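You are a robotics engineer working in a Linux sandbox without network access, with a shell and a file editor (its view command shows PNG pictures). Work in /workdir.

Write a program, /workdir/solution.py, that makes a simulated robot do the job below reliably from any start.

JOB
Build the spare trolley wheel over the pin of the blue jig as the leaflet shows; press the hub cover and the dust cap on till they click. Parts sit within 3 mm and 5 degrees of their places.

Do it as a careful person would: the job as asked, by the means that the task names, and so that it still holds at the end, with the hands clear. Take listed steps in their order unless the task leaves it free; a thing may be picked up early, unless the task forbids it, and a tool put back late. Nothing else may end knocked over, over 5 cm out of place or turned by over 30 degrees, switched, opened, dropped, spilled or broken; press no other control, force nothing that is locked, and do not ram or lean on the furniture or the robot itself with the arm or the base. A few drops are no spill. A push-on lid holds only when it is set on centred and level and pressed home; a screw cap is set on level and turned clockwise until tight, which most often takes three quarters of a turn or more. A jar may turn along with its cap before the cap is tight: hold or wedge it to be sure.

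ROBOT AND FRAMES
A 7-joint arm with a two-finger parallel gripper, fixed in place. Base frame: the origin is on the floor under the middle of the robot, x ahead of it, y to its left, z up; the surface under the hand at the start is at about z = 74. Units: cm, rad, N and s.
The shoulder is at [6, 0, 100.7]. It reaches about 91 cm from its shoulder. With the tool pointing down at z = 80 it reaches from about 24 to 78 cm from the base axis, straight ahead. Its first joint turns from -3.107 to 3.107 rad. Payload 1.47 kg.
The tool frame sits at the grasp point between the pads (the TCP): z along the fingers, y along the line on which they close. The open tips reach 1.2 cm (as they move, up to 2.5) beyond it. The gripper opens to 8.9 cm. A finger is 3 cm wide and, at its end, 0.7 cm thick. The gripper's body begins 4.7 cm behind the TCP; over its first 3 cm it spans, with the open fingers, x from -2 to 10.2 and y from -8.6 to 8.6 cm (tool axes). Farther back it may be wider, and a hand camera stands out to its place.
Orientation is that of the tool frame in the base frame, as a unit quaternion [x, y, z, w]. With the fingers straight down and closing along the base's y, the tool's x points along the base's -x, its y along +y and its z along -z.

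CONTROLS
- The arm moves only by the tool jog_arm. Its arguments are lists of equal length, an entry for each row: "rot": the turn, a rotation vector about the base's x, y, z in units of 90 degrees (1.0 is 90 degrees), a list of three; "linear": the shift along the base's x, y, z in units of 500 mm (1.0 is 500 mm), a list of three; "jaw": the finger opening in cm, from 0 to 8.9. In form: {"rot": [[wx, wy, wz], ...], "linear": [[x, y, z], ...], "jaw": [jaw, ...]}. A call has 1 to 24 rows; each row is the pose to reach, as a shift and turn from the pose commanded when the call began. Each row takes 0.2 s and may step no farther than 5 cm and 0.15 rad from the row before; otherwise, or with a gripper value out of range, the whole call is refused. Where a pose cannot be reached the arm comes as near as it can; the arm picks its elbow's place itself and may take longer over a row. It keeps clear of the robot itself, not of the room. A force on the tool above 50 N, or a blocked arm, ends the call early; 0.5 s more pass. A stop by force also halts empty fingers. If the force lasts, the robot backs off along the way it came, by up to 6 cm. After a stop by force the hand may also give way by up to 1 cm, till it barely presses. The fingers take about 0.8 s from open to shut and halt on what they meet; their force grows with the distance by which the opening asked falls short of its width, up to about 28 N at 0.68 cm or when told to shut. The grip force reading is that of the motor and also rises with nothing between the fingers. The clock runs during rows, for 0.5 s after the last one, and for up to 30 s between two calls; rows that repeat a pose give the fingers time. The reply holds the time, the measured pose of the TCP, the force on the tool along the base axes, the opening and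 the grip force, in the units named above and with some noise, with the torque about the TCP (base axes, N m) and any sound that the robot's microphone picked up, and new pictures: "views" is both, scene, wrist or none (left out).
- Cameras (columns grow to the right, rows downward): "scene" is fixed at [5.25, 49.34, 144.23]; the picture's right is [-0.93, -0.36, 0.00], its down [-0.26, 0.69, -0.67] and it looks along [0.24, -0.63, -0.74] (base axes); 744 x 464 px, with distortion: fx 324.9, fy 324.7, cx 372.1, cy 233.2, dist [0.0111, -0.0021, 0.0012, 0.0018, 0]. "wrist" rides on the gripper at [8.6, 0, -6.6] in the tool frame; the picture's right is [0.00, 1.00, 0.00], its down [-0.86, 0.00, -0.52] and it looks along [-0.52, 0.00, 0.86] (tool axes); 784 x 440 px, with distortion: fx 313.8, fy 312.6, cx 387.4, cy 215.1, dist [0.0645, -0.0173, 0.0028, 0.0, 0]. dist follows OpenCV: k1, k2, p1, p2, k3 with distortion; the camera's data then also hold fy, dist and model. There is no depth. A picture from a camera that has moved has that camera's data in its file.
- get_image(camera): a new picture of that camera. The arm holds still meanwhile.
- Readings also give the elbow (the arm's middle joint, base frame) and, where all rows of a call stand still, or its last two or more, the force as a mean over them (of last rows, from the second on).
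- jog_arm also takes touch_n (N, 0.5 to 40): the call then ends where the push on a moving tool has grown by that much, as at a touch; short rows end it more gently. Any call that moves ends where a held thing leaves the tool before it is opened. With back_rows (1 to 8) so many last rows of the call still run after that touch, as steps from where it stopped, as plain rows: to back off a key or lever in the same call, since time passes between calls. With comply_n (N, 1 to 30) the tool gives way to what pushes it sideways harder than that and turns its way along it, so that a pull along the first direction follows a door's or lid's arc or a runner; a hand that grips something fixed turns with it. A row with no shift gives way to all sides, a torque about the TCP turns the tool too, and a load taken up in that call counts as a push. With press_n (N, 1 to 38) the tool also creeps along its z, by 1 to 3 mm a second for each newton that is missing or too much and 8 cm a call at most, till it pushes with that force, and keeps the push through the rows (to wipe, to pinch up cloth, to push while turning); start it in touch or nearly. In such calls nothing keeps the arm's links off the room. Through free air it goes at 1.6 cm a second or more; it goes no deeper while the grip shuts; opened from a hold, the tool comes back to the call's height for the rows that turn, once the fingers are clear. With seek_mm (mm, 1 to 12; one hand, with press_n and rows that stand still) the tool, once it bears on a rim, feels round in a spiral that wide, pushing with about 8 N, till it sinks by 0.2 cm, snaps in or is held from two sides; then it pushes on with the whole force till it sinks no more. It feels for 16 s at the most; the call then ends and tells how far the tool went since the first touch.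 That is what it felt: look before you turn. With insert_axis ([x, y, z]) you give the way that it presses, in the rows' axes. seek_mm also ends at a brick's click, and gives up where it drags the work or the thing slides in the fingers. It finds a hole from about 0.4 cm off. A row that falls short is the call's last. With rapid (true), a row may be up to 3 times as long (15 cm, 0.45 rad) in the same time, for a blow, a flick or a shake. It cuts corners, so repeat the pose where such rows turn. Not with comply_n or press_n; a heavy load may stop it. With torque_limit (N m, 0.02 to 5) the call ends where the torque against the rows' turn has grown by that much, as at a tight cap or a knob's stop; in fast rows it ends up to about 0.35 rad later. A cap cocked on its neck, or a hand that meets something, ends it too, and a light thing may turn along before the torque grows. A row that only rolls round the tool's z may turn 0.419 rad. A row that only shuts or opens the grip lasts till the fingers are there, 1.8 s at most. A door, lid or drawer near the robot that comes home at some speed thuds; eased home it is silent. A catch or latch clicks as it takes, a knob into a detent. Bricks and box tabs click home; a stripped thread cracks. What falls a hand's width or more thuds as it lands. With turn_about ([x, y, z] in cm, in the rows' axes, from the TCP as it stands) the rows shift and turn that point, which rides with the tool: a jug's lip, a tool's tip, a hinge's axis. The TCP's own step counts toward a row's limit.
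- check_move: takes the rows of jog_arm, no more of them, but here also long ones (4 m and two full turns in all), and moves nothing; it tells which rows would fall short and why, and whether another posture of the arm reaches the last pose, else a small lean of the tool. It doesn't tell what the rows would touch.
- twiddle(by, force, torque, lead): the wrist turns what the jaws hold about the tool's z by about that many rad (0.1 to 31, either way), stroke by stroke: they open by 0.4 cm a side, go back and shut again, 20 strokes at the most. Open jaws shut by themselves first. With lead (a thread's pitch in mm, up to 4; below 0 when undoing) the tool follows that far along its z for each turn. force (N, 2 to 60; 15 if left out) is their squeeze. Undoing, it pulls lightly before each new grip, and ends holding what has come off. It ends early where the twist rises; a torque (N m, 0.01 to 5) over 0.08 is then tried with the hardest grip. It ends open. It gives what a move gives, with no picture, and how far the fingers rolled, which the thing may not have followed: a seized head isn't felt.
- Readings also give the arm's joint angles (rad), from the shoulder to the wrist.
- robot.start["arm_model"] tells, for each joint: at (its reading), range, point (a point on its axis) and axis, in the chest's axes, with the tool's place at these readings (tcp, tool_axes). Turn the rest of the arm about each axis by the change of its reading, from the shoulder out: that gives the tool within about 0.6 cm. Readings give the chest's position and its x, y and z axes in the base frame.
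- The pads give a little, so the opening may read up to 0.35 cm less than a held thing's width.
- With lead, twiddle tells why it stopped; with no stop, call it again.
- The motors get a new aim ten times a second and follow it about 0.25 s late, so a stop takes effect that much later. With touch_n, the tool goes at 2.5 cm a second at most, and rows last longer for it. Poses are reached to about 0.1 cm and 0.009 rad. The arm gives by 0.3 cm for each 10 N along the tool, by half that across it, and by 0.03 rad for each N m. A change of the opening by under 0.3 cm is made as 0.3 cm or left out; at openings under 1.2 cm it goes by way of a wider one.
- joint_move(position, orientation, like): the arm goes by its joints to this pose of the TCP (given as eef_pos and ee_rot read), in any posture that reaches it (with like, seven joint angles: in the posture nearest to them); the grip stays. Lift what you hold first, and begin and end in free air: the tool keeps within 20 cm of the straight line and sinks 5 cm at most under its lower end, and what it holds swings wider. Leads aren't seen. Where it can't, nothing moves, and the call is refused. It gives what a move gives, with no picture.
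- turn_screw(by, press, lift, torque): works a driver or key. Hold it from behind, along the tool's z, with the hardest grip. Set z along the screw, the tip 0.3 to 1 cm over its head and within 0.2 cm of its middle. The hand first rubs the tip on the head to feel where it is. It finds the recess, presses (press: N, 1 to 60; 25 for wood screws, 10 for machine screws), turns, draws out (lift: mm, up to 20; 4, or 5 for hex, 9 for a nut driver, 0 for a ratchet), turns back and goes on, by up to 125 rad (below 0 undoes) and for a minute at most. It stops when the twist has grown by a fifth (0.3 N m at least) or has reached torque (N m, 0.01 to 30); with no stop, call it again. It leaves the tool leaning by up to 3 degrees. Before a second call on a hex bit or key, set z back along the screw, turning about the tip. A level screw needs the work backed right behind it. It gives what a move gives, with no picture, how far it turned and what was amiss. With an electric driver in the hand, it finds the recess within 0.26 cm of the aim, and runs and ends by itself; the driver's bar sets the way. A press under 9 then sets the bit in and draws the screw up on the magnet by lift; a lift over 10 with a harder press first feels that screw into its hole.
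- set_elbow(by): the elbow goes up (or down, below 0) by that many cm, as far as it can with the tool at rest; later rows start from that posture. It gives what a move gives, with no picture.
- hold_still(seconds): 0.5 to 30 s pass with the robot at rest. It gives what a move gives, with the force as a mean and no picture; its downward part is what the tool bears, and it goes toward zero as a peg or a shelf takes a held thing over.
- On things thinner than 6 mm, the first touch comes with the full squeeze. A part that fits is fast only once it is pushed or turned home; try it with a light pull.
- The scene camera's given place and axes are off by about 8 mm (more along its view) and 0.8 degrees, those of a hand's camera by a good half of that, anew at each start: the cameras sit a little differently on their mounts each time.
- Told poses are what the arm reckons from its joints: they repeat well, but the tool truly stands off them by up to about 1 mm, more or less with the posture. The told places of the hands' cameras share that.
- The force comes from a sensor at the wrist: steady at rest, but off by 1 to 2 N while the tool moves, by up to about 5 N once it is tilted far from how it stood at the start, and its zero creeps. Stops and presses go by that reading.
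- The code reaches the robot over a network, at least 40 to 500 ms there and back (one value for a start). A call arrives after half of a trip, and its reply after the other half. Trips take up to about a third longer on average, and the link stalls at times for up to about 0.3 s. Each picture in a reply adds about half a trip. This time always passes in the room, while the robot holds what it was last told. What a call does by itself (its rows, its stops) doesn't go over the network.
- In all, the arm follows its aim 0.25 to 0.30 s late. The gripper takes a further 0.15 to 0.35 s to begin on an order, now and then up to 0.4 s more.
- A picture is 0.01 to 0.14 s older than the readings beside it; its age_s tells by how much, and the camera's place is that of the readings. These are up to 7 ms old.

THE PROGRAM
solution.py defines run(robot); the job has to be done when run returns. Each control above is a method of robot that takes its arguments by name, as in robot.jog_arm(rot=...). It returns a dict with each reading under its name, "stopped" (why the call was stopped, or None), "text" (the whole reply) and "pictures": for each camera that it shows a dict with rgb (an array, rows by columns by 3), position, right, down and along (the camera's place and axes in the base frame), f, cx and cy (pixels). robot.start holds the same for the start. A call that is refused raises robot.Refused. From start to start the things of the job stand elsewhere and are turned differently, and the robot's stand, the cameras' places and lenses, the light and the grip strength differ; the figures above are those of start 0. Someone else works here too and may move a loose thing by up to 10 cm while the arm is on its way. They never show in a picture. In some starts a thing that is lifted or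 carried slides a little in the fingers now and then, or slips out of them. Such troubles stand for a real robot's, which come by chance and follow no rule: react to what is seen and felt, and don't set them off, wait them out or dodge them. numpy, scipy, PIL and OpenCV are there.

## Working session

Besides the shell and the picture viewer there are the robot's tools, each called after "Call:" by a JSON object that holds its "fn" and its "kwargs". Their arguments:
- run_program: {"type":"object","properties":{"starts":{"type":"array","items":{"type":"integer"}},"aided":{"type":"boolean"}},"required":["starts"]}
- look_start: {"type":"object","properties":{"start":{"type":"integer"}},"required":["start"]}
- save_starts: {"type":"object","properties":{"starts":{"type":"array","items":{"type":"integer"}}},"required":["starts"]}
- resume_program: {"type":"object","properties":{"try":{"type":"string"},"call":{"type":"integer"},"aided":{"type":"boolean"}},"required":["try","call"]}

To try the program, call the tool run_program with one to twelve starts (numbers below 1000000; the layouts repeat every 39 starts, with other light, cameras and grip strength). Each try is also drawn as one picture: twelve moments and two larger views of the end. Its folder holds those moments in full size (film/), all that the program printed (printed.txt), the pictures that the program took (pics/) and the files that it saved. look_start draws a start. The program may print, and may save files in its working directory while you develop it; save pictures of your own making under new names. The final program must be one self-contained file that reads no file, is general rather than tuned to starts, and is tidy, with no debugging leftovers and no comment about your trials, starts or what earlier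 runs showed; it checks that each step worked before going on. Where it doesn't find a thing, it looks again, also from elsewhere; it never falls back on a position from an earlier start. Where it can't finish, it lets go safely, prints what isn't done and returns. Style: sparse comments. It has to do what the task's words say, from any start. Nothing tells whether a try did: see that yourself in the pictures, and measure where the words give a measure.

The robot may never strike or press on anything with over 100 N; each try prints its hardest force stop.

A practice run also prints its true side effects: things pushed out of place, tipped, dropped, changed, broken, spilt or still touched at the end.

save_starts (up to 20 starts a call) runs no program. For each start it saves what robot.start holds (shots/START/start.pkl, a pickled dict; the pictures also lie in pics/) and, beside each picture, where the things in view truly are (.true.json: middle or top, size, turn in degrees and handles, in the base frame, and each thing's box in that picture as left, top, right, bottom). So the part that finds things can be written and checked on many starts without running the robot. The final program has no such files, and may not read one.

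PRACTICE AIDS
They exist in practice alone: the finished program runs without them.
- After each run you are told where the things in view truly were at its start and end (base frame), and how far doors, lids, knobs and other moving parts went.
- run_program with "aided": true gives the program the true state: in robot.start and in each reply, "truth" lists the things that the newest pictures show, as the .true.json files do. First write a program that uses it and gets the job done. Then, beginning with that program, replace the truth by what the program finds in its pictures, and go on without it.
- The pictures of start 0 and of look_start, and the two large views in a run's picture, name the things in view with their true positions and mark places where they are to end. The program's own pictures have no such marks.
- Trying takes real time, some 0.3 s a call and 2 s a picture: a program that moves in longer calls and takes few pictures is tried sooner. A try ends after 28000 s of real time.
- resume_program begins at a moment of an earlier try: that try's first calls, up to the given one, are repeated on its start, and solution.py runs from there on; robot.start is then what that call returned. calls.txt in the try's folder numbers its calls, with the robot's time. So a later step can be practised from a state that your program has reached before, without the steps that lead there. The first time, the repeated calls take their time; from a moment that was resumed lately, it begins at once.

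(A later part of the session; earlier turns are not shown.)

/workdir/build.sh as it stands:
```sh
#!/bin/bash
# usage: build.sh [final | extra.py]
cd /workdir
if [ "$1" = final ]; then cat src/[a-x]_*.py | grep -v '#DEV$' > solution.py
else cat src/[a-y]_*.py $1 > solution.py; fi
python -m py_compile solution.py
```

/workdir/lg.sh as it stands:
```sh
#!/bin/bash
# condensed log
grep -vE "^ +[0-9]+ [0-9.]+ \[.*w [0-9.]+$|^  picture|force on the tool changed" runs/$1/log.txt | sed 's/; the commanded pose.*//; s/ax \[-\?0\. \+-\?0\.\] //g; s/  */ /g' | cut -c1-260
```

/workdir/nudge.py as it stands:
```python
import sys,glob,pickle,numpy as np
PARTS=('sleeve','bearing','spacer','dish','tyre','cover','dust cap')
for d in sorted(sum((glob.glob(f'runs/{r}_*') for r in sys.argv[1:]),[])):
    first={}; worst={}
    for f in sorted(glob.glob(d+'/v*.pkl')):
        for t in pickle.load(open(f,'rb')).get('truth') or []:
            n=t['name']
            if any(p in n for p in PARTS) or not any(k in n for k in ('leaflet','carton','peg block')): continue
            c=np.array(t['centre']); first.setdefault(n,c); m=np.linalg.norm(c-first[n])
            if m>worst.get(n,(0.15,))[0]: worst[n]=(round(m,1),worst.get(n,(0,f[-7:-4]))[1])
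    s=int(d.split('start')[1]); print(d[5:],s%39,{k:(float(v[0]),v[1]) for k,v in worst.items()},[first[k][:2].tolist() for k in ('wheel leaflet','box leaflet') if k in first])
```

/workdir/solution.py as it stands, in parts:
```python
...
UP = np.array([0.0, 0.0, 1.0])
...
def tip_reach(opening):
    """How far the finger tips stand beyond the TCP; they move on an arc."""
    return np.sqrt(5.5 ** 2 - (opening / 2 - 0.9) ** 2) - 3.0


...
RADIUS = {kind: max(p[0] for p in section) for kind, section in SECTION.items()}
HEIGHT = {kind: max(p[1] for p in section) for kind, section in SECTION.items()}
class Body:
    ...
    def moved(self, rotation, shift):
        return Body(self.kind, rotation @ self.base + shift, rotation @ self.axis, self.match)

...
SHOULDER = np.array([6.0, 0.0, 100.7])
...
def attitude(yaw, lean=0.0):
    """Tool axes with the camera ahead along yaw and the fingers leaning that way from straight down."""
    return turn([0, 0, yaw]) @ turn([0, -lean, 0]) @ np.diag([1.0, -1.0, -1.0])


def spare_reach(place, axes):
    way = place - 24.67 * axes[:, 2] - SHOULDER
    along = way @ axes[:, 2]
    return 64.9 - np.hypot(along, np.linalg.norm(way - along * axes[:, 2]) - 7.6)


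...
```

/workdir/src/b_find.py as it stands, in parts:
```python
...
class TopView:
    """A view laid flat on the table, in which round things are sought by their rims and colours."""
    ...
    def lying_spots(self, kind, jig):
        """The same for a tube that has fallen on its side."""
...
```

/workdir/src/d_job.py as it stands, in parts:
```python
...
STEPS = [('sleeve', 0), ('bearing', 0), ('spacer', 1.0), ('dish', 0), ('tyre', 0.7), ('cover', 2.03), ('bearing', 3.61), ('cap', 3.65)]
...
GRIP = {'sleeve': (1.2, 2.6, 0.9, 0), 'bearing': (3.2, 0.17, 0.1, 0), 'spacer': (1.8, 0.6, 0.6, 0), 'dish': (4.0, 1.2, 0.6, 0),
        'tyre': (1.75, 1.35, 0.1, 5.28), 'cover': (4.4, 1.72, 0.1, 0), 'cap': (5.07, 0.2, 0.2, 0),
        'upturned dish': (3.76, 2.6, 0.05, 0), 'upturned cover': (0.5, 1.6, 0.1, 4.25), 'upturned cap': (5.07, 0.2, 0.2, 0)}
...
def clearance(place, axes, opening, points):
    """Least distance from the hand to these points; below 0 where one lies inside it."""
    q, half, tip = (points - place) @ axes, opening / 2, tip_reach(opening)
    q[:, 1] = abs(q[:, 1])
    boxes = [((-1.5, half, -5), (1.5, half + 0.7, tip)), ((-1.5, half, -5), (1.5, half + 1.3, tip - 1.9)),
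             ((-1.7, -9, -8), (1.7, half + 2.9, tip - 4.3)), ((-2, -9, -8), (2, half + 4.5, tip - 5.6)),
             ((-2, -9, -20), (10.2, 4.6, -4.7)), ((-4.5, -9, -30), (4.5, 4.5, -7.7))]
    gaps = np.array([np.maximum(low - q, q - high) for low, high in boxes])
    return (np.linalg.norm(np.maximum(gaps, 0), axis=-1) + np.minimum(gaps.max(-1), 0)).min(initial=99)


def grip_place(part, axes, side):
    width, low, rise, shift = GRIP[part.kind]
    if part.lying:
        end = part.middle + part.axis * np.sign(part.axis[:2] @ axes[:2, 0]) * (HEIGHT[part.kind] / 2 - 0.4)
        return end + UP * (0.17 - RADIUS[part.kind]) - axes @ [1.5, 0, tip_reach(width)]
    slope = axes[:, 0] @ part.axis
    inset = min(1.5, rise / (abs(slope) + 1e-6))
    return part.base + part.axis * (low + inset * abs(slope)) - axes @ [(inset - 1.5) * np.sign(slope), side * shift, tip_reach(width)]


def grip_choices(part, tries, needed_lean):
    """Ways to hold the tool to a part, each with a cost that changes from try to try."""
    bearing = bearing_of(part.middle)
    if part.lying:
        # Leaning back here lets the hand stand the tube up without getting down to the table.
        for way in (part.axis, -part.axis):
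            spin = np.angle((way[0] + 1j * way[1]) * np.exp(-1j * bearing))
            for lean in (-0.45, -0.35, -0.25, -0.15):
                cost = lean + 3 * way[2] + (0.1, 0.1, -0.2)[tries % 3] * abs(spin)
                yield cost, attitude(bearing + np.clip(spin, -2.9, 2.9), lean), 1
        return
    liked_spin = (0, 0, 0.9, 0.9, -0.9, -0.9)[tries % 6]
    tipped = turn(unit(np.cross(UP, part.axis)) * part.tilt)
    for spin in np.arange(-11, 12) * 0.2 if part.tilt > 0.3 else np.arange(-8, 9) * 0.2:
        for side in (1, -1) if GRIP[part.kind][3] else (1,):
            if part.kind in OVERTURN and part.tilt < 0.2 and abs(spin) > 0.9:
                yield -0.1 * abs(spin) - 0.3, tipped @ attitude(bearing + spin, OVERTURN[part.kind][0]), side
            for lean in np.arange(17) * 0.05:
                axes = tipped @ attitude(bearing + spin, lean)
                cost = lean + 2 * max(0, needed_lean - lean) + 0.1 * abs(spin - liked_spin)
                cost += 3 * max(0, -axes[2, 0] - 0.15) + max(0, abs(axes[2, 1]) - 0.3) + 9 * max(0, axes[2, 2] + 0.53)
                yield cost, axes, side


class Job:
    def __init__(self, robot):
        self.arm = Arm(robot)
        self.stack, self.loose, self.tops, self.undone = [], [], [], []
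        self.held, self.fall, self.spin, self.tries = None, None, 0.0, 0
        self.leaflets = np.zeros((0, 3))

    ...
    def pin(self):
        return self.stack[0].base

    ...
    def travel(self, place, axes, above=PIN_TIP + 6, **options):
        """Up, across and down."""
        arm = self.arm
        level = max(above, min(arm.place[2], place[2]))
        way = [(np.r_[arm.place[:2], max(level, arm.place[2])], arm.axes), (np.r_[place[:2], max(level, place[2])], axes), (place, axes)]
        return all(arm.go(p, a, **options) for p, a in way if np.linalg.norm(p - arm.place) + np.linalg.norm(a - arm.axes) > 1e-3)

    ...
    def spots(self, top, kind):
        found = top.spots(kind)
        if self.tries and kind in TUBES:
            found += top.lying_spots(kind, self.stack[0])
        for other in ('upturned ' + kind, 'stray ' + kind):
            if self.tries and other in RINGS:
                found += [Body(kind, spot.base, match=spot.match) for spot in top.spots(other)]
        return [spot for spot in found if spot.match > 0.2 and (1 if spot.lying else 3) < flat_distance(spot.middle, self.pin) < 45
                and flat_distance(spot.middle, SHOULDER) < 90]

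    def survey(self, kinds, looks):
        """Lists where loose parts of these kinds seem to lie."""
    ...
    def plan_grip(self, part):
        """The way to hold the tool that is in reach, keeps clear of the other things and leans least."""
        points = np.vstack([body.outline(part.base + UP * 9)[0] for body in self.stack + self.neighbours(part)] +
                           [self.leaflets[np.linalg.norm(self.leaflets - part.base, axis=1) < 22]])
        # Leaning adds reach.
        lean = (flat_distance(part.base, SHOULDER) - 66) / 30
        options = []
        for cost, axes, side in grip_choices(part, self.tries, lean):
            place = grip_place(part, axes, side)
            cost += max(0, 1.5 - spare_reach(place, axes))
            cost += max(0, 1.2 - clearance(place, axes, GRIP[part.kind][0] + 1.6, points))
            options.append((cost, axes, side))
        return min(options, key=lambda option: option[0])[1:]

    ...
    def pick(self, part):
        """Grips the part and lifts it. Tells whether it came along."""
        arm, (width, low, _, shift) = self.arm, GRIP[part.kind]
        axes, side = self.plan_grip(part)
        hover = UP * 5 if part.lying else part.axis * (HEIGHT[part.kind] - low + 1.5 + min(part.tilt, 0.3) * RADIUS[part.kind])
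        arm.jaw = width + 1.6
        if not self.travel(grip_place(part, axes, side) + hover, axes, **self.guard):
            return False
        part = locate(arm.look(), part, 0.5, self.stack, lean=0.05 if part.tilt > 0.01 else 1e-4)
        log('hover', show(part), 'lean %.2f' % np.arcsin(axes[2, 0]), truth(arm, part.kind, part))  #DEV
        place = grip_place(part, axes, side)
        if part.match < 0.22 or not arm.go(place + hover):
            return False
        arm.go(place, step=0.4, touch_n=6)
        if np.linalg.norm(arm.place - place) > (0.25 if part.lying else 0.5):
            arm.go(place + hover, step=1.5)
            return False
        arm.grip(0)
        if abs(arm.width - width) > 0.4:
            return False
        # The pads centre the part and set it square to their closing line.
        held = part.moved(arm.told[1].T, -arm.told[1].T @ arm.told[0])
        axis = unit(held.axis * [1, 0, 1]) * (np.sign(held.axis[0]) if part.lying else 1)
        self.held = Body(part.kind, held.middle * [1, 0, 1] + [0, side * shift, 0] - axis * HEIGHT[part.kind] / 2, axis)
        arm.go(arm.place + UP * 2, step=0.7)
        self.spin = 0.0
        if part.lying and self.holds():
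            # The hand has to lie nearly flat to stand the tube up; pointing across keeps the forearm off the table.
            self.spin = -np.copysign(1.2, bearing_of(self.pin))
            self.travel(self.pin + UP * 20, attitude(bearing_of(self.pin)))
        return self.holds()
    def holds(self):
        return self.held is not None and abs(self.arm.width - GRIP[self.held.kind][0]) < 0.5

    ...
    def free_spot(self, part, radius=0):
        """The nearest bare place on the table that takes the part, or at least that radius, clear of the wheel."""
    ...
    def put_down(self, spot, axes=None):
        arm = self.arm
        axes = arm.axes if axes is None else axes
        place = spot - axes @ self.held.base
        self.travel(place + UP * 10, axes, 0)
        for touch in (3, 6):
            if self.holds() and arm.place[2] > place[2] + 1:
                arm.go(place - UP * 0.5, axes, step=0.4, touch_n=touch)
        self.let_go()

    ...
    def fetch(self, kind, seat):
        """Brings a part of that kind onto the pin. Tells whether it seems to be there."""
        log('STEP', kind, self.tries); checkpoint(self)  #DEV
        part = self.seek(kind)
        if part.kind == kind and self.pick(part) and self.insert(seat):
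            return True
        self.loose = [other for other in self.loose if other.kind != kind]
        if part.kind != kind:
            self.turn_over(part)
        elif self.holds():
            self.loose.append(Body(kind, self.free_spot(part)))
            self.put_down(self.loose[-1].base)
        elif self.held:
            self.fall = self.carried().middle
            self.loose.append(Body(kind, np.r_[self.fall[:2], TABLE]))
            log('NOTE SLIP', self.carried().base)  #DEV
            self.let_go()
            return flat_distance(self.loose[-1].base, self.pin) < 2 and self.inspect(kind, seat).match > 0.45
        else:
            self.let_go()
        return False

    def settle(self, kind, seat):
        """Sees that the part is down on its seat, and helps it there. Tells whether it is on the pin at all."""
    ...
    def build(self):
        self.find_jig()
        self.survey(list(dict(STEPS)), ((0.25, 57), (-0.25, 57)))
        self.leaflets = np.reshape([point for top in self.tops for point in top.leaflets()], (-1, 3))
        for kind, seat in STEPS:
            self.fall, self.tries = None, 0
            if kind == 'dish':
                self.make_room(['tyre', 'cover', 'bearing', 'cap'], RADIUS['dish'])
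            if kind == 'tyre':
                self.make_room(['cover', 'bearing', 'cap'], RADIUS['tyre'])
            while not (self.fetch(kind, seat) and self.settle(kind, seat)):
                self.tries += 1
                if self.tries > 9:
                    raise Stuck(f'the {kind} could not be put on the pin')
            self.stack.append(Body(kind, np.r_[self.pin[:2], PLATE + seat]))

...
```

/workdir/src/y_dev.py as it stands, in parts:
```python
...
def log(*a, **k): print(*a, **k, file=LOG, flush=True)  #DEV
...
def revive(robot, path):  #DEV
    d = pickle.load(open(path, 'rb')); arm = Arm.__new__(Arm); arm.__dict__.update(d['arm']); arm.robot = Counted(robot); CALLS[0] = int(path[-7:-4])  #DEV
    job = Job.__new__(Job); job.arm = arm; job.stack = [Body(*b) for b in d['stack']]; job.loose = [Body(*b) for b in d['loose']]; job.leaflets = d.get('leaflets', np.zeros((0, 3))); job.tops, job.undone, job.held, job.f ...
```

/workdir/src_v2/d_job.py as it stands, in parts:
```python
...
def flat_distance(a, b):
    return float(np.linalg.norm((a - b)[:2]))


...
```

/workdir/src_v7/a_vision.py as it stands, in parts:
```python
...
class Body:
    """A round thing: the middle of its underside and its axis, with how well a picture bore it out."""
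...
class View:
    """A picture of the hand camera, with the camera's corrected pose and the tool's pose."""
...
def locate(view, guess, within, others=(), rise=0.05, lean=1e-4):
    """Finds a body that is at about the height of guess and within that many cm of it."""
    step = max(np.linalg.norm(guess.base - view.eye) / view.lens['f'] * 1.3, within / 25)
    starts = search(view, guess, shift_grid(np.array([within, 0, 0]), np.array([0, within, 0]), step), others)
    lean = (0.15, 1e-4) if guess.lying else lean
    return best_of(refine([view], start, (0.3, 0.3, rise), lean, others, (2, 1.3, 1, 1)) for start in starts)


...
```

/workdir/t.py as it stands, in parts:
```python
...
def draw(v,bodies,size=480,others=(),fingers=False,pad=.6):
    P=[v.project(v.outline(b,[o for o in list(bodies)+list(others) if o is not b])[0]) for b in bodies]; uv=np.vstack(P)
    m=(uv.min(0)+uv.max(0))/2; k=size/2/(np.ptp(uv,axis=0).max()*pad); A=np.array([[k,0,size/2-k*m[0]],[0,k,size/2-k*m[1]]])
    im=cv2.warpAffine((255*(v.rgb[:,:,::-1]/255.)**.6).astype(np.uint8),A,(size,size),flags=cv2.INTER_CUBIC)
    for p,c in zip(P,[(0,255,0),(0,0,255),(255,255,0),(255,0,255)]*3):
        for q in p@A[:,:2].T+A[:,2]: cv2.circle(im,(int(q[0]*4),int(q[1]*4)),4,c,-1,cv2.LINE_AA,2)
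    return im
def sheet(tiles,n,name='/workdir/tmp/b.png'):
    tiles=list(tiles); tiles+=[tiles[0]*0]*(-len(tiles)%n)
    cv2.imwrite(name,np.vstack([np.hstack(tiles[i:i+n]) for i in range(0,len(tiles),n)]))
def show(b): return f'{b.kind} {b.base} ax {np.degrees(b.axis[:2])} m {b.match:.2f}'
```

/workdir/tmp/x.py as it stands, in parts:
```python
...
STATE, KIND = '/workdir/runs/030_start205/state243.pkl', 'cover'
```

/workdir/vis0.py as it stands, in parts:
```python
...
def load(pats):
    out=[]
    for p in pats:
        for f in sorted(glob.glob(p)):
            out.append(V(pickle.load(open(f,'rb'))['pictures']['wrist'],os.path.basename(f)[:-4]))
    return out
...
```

```bash
cd /workdir && python nudge.py 037 | cut -c1-110; python ev2.py 037 | cut -c1-200 | head -70; sed -n '/STEP sleeve/,$p' runs/037_start250/log.txt | cut -c1-260
```

```text
037_start247 13 {} [[85.4, 2.1], [82.9, -46.0]]
037_start249 15 {} [[86.3, 28.0], [82.9, -26.0]]
037_start250 16 {} [[86.4, 26.0], [82.9, -26.0]]
037_start260 26 {} [[85.1, 10.3]]
037_start261 27 {} [[85.7, 19.3], [82.9, -36.0]]
037_start266 32 {} [[86.8, 17.7], [82.9, -31.0]]
037_start269 35 {} [[85.2, 15.3], [82.9, -36.0]]
037_start278 5 {} [[86.9, 2.5], [82.9, -46.0]]
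037_start279 6 {} [[91.4, 16.0], [87.9, -36.0]]
037_start289 16 {} [[86.4, 26.0], [82.9, -26.0]]
tart247 T572.3 bear:turn 4.91@66 | bear:turn 5.08@68 | spac:regrip@137 | spac:resight | dish:hover0.05 | dish:try1 | dish:room cap@212 | bear:turn 5.02@303 >> ok
tart249 T494.8 bear:turn 4.91@189 | bear:turn 4.92@191 | bear:turn 4.94@193 | bear:turn 4.92@195 | bear:turn 4.89@197 >> ok
tart250 T97.7 slee:thud | slee:SLIP [54.3 24.9 83.07]@34 | slee:insp m0.26 | slee:try1 >> he sleeve is not fitted; the bearing is not fitted; the spacer is not fitted; the dish is not fitted; the tyre
tart260 T503.2 bear:turn 4.93@66 | bear:turn 4.89@68 | spac:room cover@100 | bear:hover0.30 >> ok
tart261 T465.6 bear:turn 4.91@81 | bear:turn 4.92@83 | bear:turn 4.9@85 | bear:turn 4.9@87 | spac:hover0.36 | bear:hover0.00 | bear:try1 | bear:turn 4.86@232 | bear:turn 4.87@234 | bear:turn 4.86@236 
tart266 T575.3 bear:turn 4.9@71 | spac:hover0.36 >> ok
tart269 T507.1 bear:turn 4.95@75 | bear:turn 4.94@77 | bear:turn 4.94@211 | bear:turn 4.93@213 | bear:turn 4.92@215 >> ok
tart278 T509.9 bear:turn 4.91@66 | bear:turn 4.94@68 | bear:turn 4.98@70 | bear:turn 4.94@72 | bear:turn 4.95@74 | bear:turn 4.93@76 | bear:turn 4.95@246 | bear:turn 4.92@248 >> ok
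tart279 T486.0 bear:turn 4.89@236 | bear:turn 4.9@238 >> ok
tart289 T445.1 bear:slid[-0. -0. -0.4] tip3 m0.67 | bear:turn 4.92@63 | spac:hover0.00 | spac:try1 | bear:hover0.35 | bear:turn 4.85@215 | bear:turn 4.83@217 >> ok
STEP sleeve 0
    24 35.1 [68.73 10.7  90.26] F [-0.2 -0.2 -0.1] w 8.88
  picture 11
close 0.47 sleeve [68.59 10.96 75.19] ax [ 0. -0.] m 0.64
    26 36.7 [68.62 11.04 87.02] F [-0.2  0.2  0.1] w 2.77
    27 37.7 [68.62 10.94 84.23] F [-0.2  0.3 -0.5] w 2.77
  picture 12
hover sleeve [68.55 10.91 75.19] ax [-0. -0.] m 0.75 lean -0.00 ('TRUE', ([68.6, 10.9, 77.7], 0, -104.0))
    29 38.6 [68.52 10.86 84.25] F [-0.5  0.2 -0.3] w 2.77
    30 41.2 [68.56 10.88 80.31] F [-0.2  0.2 -0.1] w 2.77
    31 42.7 [68.56 10.88 80.28] F [-0.35  0.29  0.08] w 1.18
    32 43.9 [68.53 10.89 82.25] F [-0.4 -0.1 -0.4] w 1.18
    33 44.9 [68.5  10.89 88.1 ] F [-0.5 -0.3 -0.7] w 1.18
    34 46.9 [54.28 24.93 88.16] F [ 0.3 -0.4  0.1] w 0.0 heard: thud stopped in row 7: the held thing left the tool; the commanded pose is now the measured one
NOTE SLIP [54.3  24.9  83.07]
    35 48.3 [54.33 24.96 88.12] F [-0.4   0.   -0.08] w 1.18
    36 49.6 [55.51 25.97 86.97] F [-0.7  0.3 -0.2] w 8.88
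  picture 13
inspect sleeve [55.51 25.8  75.  ] ax [-0.3  2.5] m 0.26 level -0.2 ('TRUE', ([55.1, 25.1, 75.8], 90, 61.0))
STEP sleeve 1
    38 52.1 [53.6  24.59 89.4 ] F [ 0.6  0.6 -0.8] w 8.88
  picture 14
close 0.23 sleeve [53.33 15.13 74.  ] ax [-0. -0.] m 0.19
    40 55.0 [ 54.13   8.9  104.98] F [ 0.3  0.5 -1.4] w 8.88
  picture 15
    42 57.8 [ 40.69  34.63 105.04] F [ 1.5  0.6 -1.4] w 8.88
  picture 16
loose cap [77. -0.] 0.83; dish [68. 36.] 0.78; tyre [54. 38.] 0.77; bearing [69. 23.] 0.74; spacer [53. 14.] 0.73; cover [41. 15.] 0.63; bearing [59.  2.] 0.60; bearing [62. 59.] 0.25; spacer [42. -6.] 0.25; spacer [84. 18.] 0.25; spacer [71.  7.] 0.21; cap [8
    44 70.9 [55.66 24.18 89.95] F [ 0.3 -0.2  0.2] w 8.88
  picture 17
close 0.24 sleeve [52.73 15.55 74.  ] ax [ 0. -0.] m 0.26
    46 74.4 [ 43.16  19.51 105.02] F [ 0.7  0.6 -1.2] w 8.88
  picture 18
    48 77.5 [ 62.93  -3.88 104.98] F [ 0.1  0.7 -1.1] w 8.88
  picture 19
    50 82.2 [ 35.17  48.94 105.03] F [ 1.2  0.5 -0.6] w 8.88
  picture 20
loose cap [77. -0.] 0.83; dish [68. 36.] 0.78; tyre [54. 38.] 0.77; bearing [69. 23.] 0.74; spacer [53. 14.] 0.73; cover [41. 15.] 0.63; bearing [59.  2.] 0.60; bearing [62. 59.] 0.25; spacer [42. -6.] 0.25; spacer [84. 18.] 0.25; spacer [71.  7.] 0.21; cap [8
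    52 89.7 [ 66.48  20.95 105.  ] F [ 0.2  0.6 -1.1] w 8.88
  picture 21
    54 92.9 [ 57.6   37.84 105.  ] F [ 0.4  0.7 -0.8] w 8.88
  picture 22
loose cap [77. -0.] 0.83; dish [68. 36.] 0.78; tyre [54. 38.] 0.77; bearing [69. 23.] 0.74; spacer [53. 14.] 0.73; cover [41. 15.] 0.63; bearing [59.  2.] 0.60; bearing [62. 59.] 0.25; spacer [42. -6.] 0.25; spacer [84. 18.] 0.25; spacer [71.  7.] 0.21; cap [8
    56 97.7 [ 57.59  37.85 105.  ] F [ 0.64  0.69 -0.84] w 8.88
```

```bash
cd /workdir && cat > e35.py <<'E'
exec(open('t.py').read())
T=[]
for n in (13,14,16,17):
    d=pickle.load(open(f'runs/037_start250/v{n:03d}.pkl','rb')); v=View(d['pictures']['wrist'],d['mount'],d['cal'],d['state']['width'])
    T.append(draw(v,[Body('jig',[55.5,26,74])],400,pad=.8))
sheet(T,4)
E
python e35.py; for s in 247 261 289; do grep -B7 -A3 'hover .* m 0.0' runs/037_start$s/log.txt | grep -E 'close|hover|STEP' | cut -c1-200; done; grep -B12 -A3 regrip runs/037_start247/log.txt | cut -c1-170
```

```text
STEP dish 0
close 0.57 dish [63.52 26.67 74.  ] ax [ 0. -0.] m 0.74
hover dish [63.18 26.2  74.  ] ax [0. 0.] m 0.05 lean -0.00 ('TRUE', ([61.4, 21.0, 75.5], 0, -121.0))
STEP dish 1
close 0.67 bearing [70.23 39.84 74.  ] ax [-0. -0.] m 0.50
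close 0.29 bearing [69.38 55.72 74.  ] ax [0. 0.] m 0.20
hover bearing [69.83 39.84 74.  ] ax [-0. -0.] m 0.00 lean 0.30 ('TRUE', ([70.6, 34.3, 74.5], 0, -32.0))
STEP bearing 1
close 0.66 spacer [52.64 13.6  74.  ] ax [-0.  0.] m 0.67
close 0.2 spacer [48.84 -3.92 74.  ] ax [0. 0.] m 0.15
hover spacer [53.15 13.29 74.  ] ax [-0.  0.] m 0.00 lean 0.00 ('TRUE', ([58.5, 14.7, 75.3], 0, 19.0))
STEP spacer 1
    130 207.2 [55.4   5.96 79.55] F [-0.1  0.1  0.6] w 1.76 stopped in row 13: the force on the tool changed by as much as was asked; the commanded pose now lies on the r
lowered to 1.27
    131 208.3 [55.4   5.96 79.55] F [-0.4   0.16  0.72] w 1.76
    132 209.4 [55.42  5.97 79.55] F [-0.5  0.1  0.8] w 1.76 stopped in row 2: the force on the tool changed by as much as was asked; the commanded pose now lies on the ro
    133 210.8 [55.31  6.07 79.33] F [0.06 0.01 2.56] w 1.76
    134 212.2 [55.32  6.07 79.33] F [-2.09  0.03  7.25] w 1.76
worked to 1.05
    135 213.8 [55.29  6.06 79.32] F [0.1  0.09 0.7 ] w 2.97
    136 215.4 [55.27  5.99 86.01] F [-0.1  0.   0.1] w 2.97
    137 216.8 [55.44  6.01 87.  ] F [-0.5  0.3  0.3] w 8.84
  picture 23
inspect spacer [55.58  6.07 76.43] ax [-3.   0.4] m 0.62 level 1.23 ('TRUE', ([55.4, 6.1, 77.5], 0, -34.0))
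NOTE regrip
    139 219.0 [54.43  6.02 86.96] F [-0.3  0.3  0.7] w 3.37
    140 220.0 [54.41  6.   83.32] F [0.  0.  1.4] w 3.37
  picture 24
```

View /workdir/tmp/b.png

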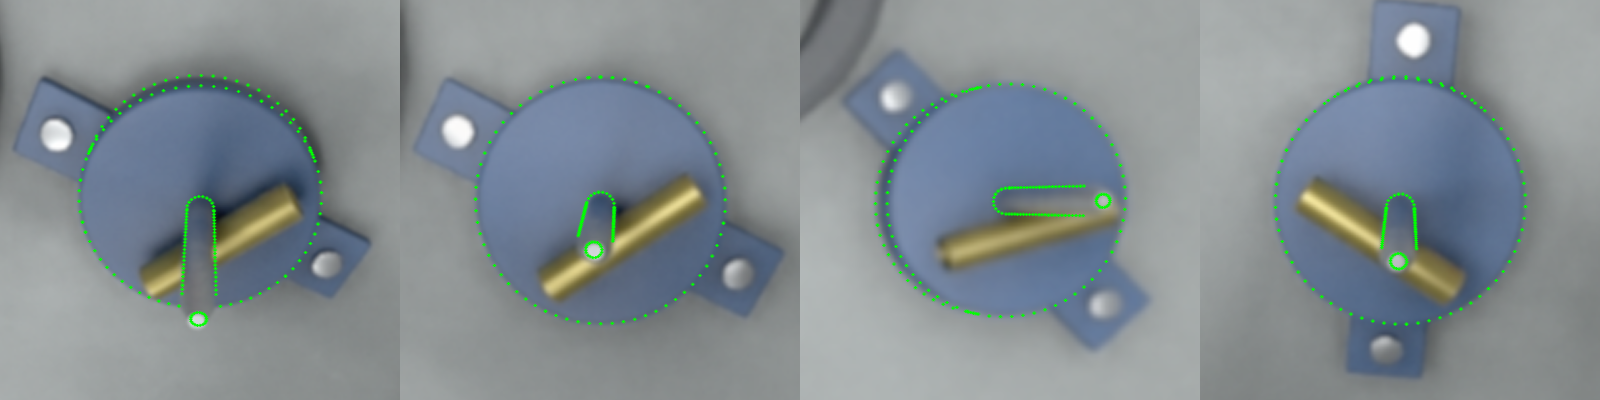

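```bash
cd /workdir && cat x5.py; for d in runs/0{18,19,20,21,22,23,24,25,28,29,34,35,37}_*; do n=$(grep -c 'held thing left' $d/log.txt); if [ $n -gt 0 ] && ! grep -q '^DROP' $d/log.txt; then echo $d $(grep -E 'STEP|held thing left' $d/log.txt | grep -B1 'held thing left' | grep STEP | awk '{print $2}') '>>' $(cut -c1-60 $d/printed.txt | tail -1); fi; done; for r in 018 019 020 021 022 023 024 025 026 028 029 034 035 037; do echo -n "$r:$(ls -d runs/${r}_* | wc -l)/$(grep -l '^DROP' runs/${r}_*/log.txt | wc -l) "; done; echo; for d in runs/0{26,28,29}_*; do echo $d $(grep -c '^DROP' $d/log.txt) $(grep STEP $d/log.txt | grep -E 'sleeve|spacer' | awk '{printf "%s%s ",substr($2,1,2),$3}') $(cut -c1-60 $d/printed.txt | tail -1); done
```

```text
del STEPS[3:]
_sight = Job.sight
DROPPED = set()
def sight(self):
    arm, kind = self.arm, self.held.kind
    if kind in TUBES and kind not in DROPPED:
        DROPPED.add(kind)
        rng = np.random.default_rng(int(abs(arm.correction[0]) * 1e6) + len(DROPPED))
        way = unit((self.pin - arm.place) * [1, 1, 0])
        arm.go(arm.place + UP * rng.uniform(1.5, 4) + way * 0.1, turn(arm.axes[:, 1] * rng.choice([-1, 1]) * rng.uniform(.1, .25)) @ arm.axes)
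        arm.jaw = arm.width + 1.0
        arm.go(arm.place + UP * 3 + way * rng.uniform(0, 2), step=1)
        arm.grip(0)
        return False
    return _sight(self)
Job.sight = sight
runs/018_start103 cover cap >>
runs/018_start104 cover >>
runs/018_start107 cover >>
runs/018_start112 cover >>
runs/018_start79 cover bearing >> Not done: the bearing is not seated
runs/018_start81 cover bearing >>
runs/018_start85 cover >>
runs/018_start94 cover >>
runs/018_start95 cover >>
runs/018_start96 cover >>
runs/018_start97 cover >>
runs/020_start130 cover >> The wheel is built.
runs/020_start131 dish cover cap >> The wheel is built.
runs/020_start132 cover >> The wheel is built.
runs/020_start133 bearing >> The wheel is built.
runs/020_start134 cover >> The wheel is built.
runs/020_start135 cover >> The wheel is built.
runs/020_start136 cover >> The wheel is built.
runs/020_start137 cover >> The wheel is built.
runs/020_start138 cover cap >> The wheel is built.
runs/020_start139 cover >> The wheel is built.
runs/020_start79 cover >> The wheel is built.
runs/020_start98 cover cap >> The wheel is built.
runs/021_start142 spacer >> Not done: the spacer could not be put on the pin; the spacer
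runs/023_start146 sleeve spacer >> The wheel is built.
runs/023_start148 sleeve >> Not done: the sleeve was not found; the sleeve is not fitted
runs/024_start148 bearing >> The wheel is built.
runs/025_start164 bearing cover >> The wheel is built.
runs/025_start165 bearing >> The wheel is built.
runs/025_start168 cover cap >> The wheel is built.
runs/025_start180 cover >> The wheel is built.
runs/025_start186 cover >> The wheel is built.
runs/025_start187 bearing cover bearing >> The wheel is built.
runs/025_start188 cover >> The wheel is built.
runs/025_start189 cover >> The wheel is built.
runs/025_start192 cover >> Not done: the cover was not found; the cover is not fitted;
runs/025_start194 cover >> The wheel is built.
runs/028_start210 cover >> The wheel is built.
runs/028_start211 cover >> The wheel is built.
runs/028_start212 cover >> The wheel is built.
runs/028_start213 cover >> The wheel is built.
runs/028_start214 cover cap cap >> The wheel is built.
runs/028_start215 spacer cover >> The wheel is built.
runs/028_start216 cover >> The wheel is built.
runs/028_start217 cover cap >> The wheel is built.
runs/028_start218 cover >> The wheel is built.
runs/028_start219 cover >> The wheel is built.
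runs/028_start220 cover >> The wheel is built.
runs/028_start221 cover >> The wheel is built.
runs/029_start214 cap cover >> cover 1 cover [53.17 4.07 74.06] ax [-0.2 0.2] m 0.69 ('TR
runs/029_start215 cap >> cover 1 upturned cover [ 26.32 -34.44 74. ] ax [-0. -0.] m
runs/034_start222 cover >> The wheel is built.
runs/034_start223 cover >> The wheel is built.
runs/034_start224 cover >> The wheel is built.
runs/034_start225 cover >> The wheel is built.
runs/034_start226 cover >> The wheel is built.
runs/034_start227 dish cap >> The wheel is built.
runs/034_start228 cover >> The wheel is built.
runs/034_start229 sleeve sleeve cover cap >> The wheel is built.
runs/034_start230 cover >> The wheel is built.
runs/034_start231 cover >> The wheel is built.
runs/034_start232 cover >> The wheel is built.
runs/034_start233 cover >> The wheel is built.
runs/035_start227 bearing >> The wheel is built.
runs/035_start229 cover >> The wheel is built.
runs/035_start234 cover >> The wheel is built.
runs/035_start235 cover >> The wheel is built.
runs/035_start236 cover >> The wheel is built.
runs/035_start237 cover >> The wheel is built.
runs/035_start238 sleeve >> The wheel is built.
runs/035_start239 dish cover cap >> The wheel is built.
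runs/035_start241 cover >> The wheel is built.
runs/035_start242 cover >> The wheel is built.
runs/035_start243 cover >> The wheel is built.
runs/037_start247 cover cap >> The wheel is built.
runs/037_start249 cover >> The wheel is built.
runs/037_start250 sleeve >> Not done: the sleeve was not found; the sleeve is not fitted
runs/037_start260 cover >> The wheel is built.
runs/037_start261 cover >> The wheel is built.
runs/037_start266 cover cap >> The wheel is built.
runs/037_start269 cover cap >> The wheel is built.
runs/037_start278 cover >> The wheel is built.
runs/037_start279 cover >> The wheel is built.
runs/037_start289 cover >> The wheel is built.
018:12/0 019:5/5 020:12/0 021:6/0 022:6/0 023:8/0 024:6/0 025:12/0 026:8/8 028:12/0 029:3/0 034:12/0 035:12/0 037:10/0 
runs/026_start200 2 sl0 sp0 Not done: the dish was not found; the dish is not fitted; th
runs/026_start201 6 sl0 sp0 sp1 sp4 sp8 Not done: the cap could not be put on the pin; the cap is no
runs/026_start202 6 sl0 sp0 Not done: the cap is not down on its seat; the cap is not fi
runs/026_start203 6 sl0 sp0 Not done: the cap could not be put on the pin; the cap is no
runs/026_start204 2 sl0 sp0 Not done: the dish was not found; the dish is not fitted; th
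runs/026_start205 2 sl0 sp0 Not done: the dish was not found; the dish is not fitted; th
runs/026_start206 2 sl0 sp0 Not done: the dish was not found; the dish is not fitted; th
runs/026_start207 6 sl0 sp0 Not done: the cap could not be put on the pin; the cap is no
runs/028_start210 0 sl0 sp0 sp1 The wheel is built.
runs/028_start211 0 sl0 sp0 The wheel is built.
runs/028_start212 0 sl0 sp0 The wheel is built.
runs/028_start213 0 sl0 sp0 The wheel is built.
runs/028_start214 0 sl0 sp0 The wheel is built.
runs/028_start215 0 sl0 sp0 The wheel is built.
runs/028_start216 0 sl0 sp0 The wheel is built.
runs/028_start217 0 sl0 sp0 The wheel is built.
runs/028_start218 0 sl0 sp0 The wheel is built.
runs/028_start219 0 sl0 sp0 The wheel is built.
runs/028_start220 0 sl0 sp0 The wheel is built.
runs/028_start221 0 sl0 sp0 The wheel is built.
runs/029_start210 0 cover 3 cover [40. -2.46 75. ] ax [-7. 10.2] m 0.65 ('TR
runs/029_start214 0 cover 1 cover [53.17 4.07 74.06] ax [-0.2 0.2] m 0.69 ('TR
runs/029_start215 0 cover 1 upturned cover [ 26.32 -34.44 74. ] ax [-0. -0.] m
```

```bash
cd /workdir && cp solution.py sol_v8.py && python - <<'E'
p='/workdir/src/d_job.py'; s=open(p).read()
def rep(a,b):
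    global s
    assert s.count(a)==1,a
    s=s.replace(a,b)
rep('''def grip_place(part, axes, side):
    width, low, rise, shift = GRIP[part.kind]
    if part.lying:
''','''def by_ends(part, axes):
    return abs(part.axis @ axes[:, 1]) > 0.8


def grip_width(part, axes):
    return HEIGHT[part.kind] if by_ends(part, axes) else GRIP[part.kind][0]


def grip_place(part, axes, side):
    width, low, rise, shift = GRIP[part.kind]
    if by_ends(part, axes):
        return part.middle + UP * (0.2 - RADIUS[part.kind]) - axes @ [1.15 * side, 0, tip_reach(HEIGHT[part.kind])]
    if part.lying:
''')
rep('def grip_choices(part, tries, needed_lean):','def grip_choices(part, tries, wedged):')
rep('''                yield cost, attitude(bearing + np.clip(spin, -2.9, 2.9), lean), 1
        return
''','''                yield cost, attitude(bearing + np.clip(spin, -2.9, 2.9), lean), 1
            # A tube that lies against something is taken by its ends and laid in the open first.
            spin = np.angle(1j * np.exp(1j * spin))
            for side in (0, 1, -1):
                cost = 0.6 - 2 * wedged + 0.1 * abs(spin) - 0.1 * (side == tries % 3 - 1)
                yield cost, attitude(bearing + np.clip(spin, -2.9, 2.9)), side
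        return
    # Leaning adds reach.
    needed_lean = (flat_distance(part.base, SHOULDER) - 66) / 30
''')
rep('''        # Leaning adds reach.
        lean = (flat_distance(part.base, SHOULDER) - 66) / 30
''','')
rep('''grip_choices(part, self.tries, lean):
            place = grip_place(part, axes, side)
            cost += max(0, 1.5 - spare_reach(place, axes))
            cost += max(0, 1.2 - clearance(place, axes, GRIP[part.kind][0] + 1.6, points))
            options.append((cost, axes, side))
''','''grip_choices(part, self.tries, self.wedged):
            place = grip_place(part, axes, side)
            gap = clearance(place, axes, grip_width(part, axes) + 1.6, points)
            cost += max(0, 1.5 - spare_reach(place, axes)) + max(0, 1.2 - gap) + 1.5 * (part.lying and gap < 0)
            options.append((cost, axes, side))
''')
rep('''    boxes = [((-1.5, half, -5), (1.5, half + 0.7, tip)),''','''    boxes = [((-1.5, half - 0.5, -5), (1.5, half + 0.7, tip)),''')
rep('''        self.held, self.fall, self.spin, self.tries = None, None, 0.0, 0
''','''        self.held, self.fall, self.wedged, self.spin, self.tries = None, None, False, 0.0, 0
''')
rep("(1 if spot.lying else 3) < flat_distance","(0 if spot.lying else 3) < flat_distance")
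rep('''        arm, (width, low, _, shift) = self.arm, GRIP[part.kind]
        axes, side = self.plan_grip(part)
''','''        arm, (_, low, _, shift) = self.arm, GRIP[part.kind]
        axes, side = self.plan_grip(part)
        width, self.wedged = grip_width(part, axes), part.lying and not by_ends(part, axes)
''')
rep('''        # The pads centre the part and set it square to their closing line.
        held = part.moved(arm.told[1].T, -arm.told[1].T @ arm.told[0])
''','''        self.held = held = part.moved(arm.told[1].T, -arm.told[1].T @ arm.told[0])
        self.wedged = False
        if by_ends(part, axes):
            log('NOTE ends')  #DEV
            return False
        # The pads centre the part and set it square to their closing line.
''')
rep('"""Grips the part and lifts it. Tells whether it came along."""','"""Grips the part and lifts it. Tells whether it is held so that it can go over the pin."""')
rep("abs(self.arm.width - GRIP[self.held.kind][0]) < 0.5","abs(self.arm.width - grip_width(self.held, np.eye(3))) < 0.5")
rep("self.travel(place + UP * 10, axes, 0)","self.travel(place + UP * 10, axes, place[2] + 10)")
rep("self.loose.append(Body(kind, self.free_spot(part)))","self.loose.append(Body(kind, self.free_spot(part, 5 * part.lying)))")
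rep("if self.tries > 9:","if self.tries > 14:")
open(p,'w').write(s)
p='/workdir/src/y_dev.py'; s=open(p).read()
rep("job.leaflets = d.get","job.wedged = False; job.leaflets = d.get")
open(p,'w').write(s)
E
ls runs/037_start250/state*; cat > x10.py <<'E'

def run(robot):
    job = revive(robot, STATE)
    job.tries = 1
    job.survey(list(dict(STEPS)), ((0.25, 57), (-0.25, 57)))
    kind, seat = STEPS[len(job.stack) - 1]
    while not (job.fetch(kind, seat) and job.settle(kind, seat)) and job.tries < 9:
        job.tries += 1
    print('tries', job.tries)
E
(cat x10.py; echo "STATE='/workdir/runs/037_start250/state037.pkl'") > tmp/x.py; ./build.sh tmp/x.py
```

```text
runs/037_start250/state023.pkl
runs/037_start250/state037.pkl
```

Call:
{"fn": "resume_program", "kwargs": {"try": "037_start250", "call": 37, "aided": true}}

```text
start 250: the program crashed; ended at 126 s after 24 calls; force stops 0; side effects: none; picture: runs/038_start250/film.png
truly, at the start (base frame, cm): axle sleeve middle [68.6, 10.9, 77.7], turned -104.0 degrees; ball bearing middle [59.2, 2.0, 74.5], turned -139.0 degrees; spacer tube middle [52.7, 13.6, 75.3], turned 18.0 degrees; hub dish middle [67.9, 35.9, 75.5], turned -179.0 degrees; wheel tyre middle [53.8, 38.4, 75.2], turned -78.0 degrees; ball bearing middle [68.7, 23.5, 74.5], turned -58.0 degrees; hub cover middle [40.2, 15.6, 75.3], turned -117.0 degrees; dust cap middle [77.1, -0.2, 74.6], turned 108.0 degrees; cable carton middle [44.5, -5.8, 74.8], turned -93.0 degrees; ink carton middle [31.0, -5.6, 74.9], turned -86.0 degrees; peg block middle [68.6, 10.9, 75.3], turned -104.0 degrees
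truly, at the end (base frame, cm): axle sleeve middle [55.1, 25.1, 75.8], turned 61.0 degrees; ball bearing middle [59.2, 2.0, 74.5], turned -139.0 degrees; spacer tube middle [52.7, 13.6, 75.3], turned 18.0 degrees; hub dish middle [67.9, 35.9, 75.5], turned -179.0 degrees; wheel tyre middle [53.8, 38.4, 75.2], turned -78.0 degrees; ball bearing middle [68.7, 23.5, 74.5], turned -58.0 degrees; hub cover middle [40.2, 15.6, 75.3], turned -117.0 degrees; dust cap middle [77.1, -0.2, 74.6], turned 108.0 degrees; retaining ring middle [55.2, 58.0, 74.6], turned 90.0 degrees; thumb nut middle [62.2, 58.2, 74.8], turned 90.0 degrees; retaining ring middle [48.0, 58.3, 74.6], turned 90.0 degrees; thumb nut middle [69.0, 57.8, 74.8], turned 90.0 degrees; wheel leaflet middle [86.4, 26.0, 87.3], turned -90.0 degrees; retaining ring middle [54.8, 65.3, 74.6], turned 90.0 degrees; retaining ring middle [62.0, 65.4, 74.6], turned 90.0 degrees; steel ball middle [69.5, 65.3, 75.9], turned 90.0 degrees
truly, parts that move: flat brown box left lid wing turns from 90 (shut) to 0 (open) degrees: 0 at the start, 0 to 0 on the way, 0 at the end; flat brown box left back ear turns from 90 (shut) to 0 (open) degrees: 0 at the start, 0 to 0 on the way, 0 at the end; flat brown box left side turns from 90 (shut) to 0 (open) degrees: 0 at the start, 0 to 0 on the way, 0 at the end; flat brown box lid flap turns from 90 (shut) to 0 (open) degrees: 0 at the start, 0 to 0 on the way, 0 at the end; flat brown box lid turns from 90 (shut) to 0 (open) degrees: -0 at the start, -0 to -0 on the way, -0 at the end
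Traceback (most recent call last):
  File "solution.py", line 1184, in run
    while not (job.fetch(kind, seat) and job.settle(kind, seat)) and job.tries < 9:
               ~~~~~~~~~^^^^^^^^^^^^
  File "solution.py", line 1074, in fetch
    part = self.seek(kind)
  File "solution.py", line 841, in seek
    raise Stuck(f'the {kind} was not found')
<run_path>.Stuck: the sleeve was not found
```

```bash
cd /workdir && ./lg.sh 038_start250 | cut -c1-330; cat > e36.py <<'E'
exec(open('t.py').read())
jig=Body('jig',[55.5,26,74])
for n in (13,14,15,16,17,18,19,21,22):
    d=pickle.load(open(f'runs/037_start250/v{n:03d}.pkl','rb')); v=View(d['pictures']['wrist'],d['mount'],d['cal'],d['state']['width'])
    top=TopView(v); s=top.lying_spots('sleeve',jig)[0]; p=locate(v,s,.4,[jig])
    print(n,v.eye.round(),s.middle,round(s.match,2),np.degrees(np.arctan2(s.axis[1],s.axis[0])),show(p))
E
python e36.py
```

```text
loose cap [77. -0.] 0.86; tyre [54. 38.] 0.78; dish [68. 36.] 0.78; bearing [69. 23.] 0.74; spacer [53. 13.] 0.69; cover [41. 15.] 0.62; bearing [59. 2.] 0.59; bearing [62. 58.] 0.25; spacer [42. -6.] 0.25; spacer [49. -4.] 0.24; cap [85. 26.] 0.22; cover [82.
STEP sleeve 1
close 0.21 sleeve [57.03 23.65 74.6 ] ax [-47.6 31.8] m 0.00
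loose cap [77. -0.] 0.86; tyre [54. 38.] 0.78; dish [68. 36.] 0.78; bearing [69. 23.] 0.74; spacer [53. 13.] 0.69; cover [41. 15.] 0.62; bearing [59. 2.] 0.59; bearing [62. 58.] 0.25; spacer [42. -6.] 0.25; spacer [49. -4.] 0.24; cap [85. 26.] 0.22; cover [82.
close 0.28 sleeve [53.32 15.89 74. ] ax [ 0. -0.] m 0.22
loose cap [77. -0.] 0.86; tyre [54. 38.] 0.78; dish [68. 36.] 0.78; bearing [69. 23.] 0.74; spacer [53. 13.] 0.69; cover [41. 15.] 0.62; bearing [59. 2.] 0.59; bearing [62. 58.] 0.25; spacer [42. -6.] 0.25; spacer [49. -4.] 0.24; cap [85. 26.] 0.22; cover [82.
close 0.27 sleeve [53.78 15.37 74. ] m 0.20
loose cap [77. -0.] 0.86; tyre [54. 38.] 0.78; dish [68. 36.] 0.78; bearing [69. 23.] 0.74; spacer [53. 13.] 0.69; cover [41. 15.] 0.62; bearing [59. 2.] 0.59; bearing [62. 58.] 0.25; spacer [42. -6.] 0.25; spacer [49. -4.] 0.24; cap [85. 26.] 0.22; cover [82.
13 [63. 30. 93.] [54.48 24.56 74.6 ] 0.02 157.5 sleeve [56.827 23.588 74.6  ] ax [-52.934  21.926] m 0.00
14 [59. 27. 97.] [54.9  24.96 74.6 ] 0.12 146.25 sleeve [57.012 23.549 74.6  ] ax [-47.64   31.832] m 0.00
15 [ 58.  10. 114.] [54.88 25.6  74.6 ] 0.25 146.25 sleeve [56.992 24.189 74.6  ] ax [-47.64   31.832] m 0.00
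16 [ 44.  38. 114.] [55.62 24.74 74.6 ] 0.21 157.5 sleeve [57.967 23.768 74.6  ] ax [-52.934  21.926] m 0.00
17 [55. 31. 98.] [55.12 24.78 74.6 ] 0.19 146.25 sleeve [57.232 23.369 74.6  ] ax [-47.64   31.832] m 0.00
18 [ 47.  21. 114.] [55.34 25.22 74.6 ] 0.26 146.25 sleeve [57.452 23.809 74.6  ] ax [-47.64   31.832] m 0.00
19 [ 67.  -4. 114.] [54.74 25.7  74.6 ] 0.4 157.5 sleeve [57.087 24.728 74.6  ] ax [-52.934  21.926] m 0.00
21 [ 71.  22. 114.] [54.44 25.24 74.6 ] 0.15 146.25 sleeve [56.552 23.829 74.6  ] ax [-47.64   31.832] m 0.00
22 [ 61.  40. 114.] [54.94 24.48 74.6 ] 0.15 146.25 sleeve [57.052 23.069 74.6  ] ax [-47.64   31.832] m 0.00
```

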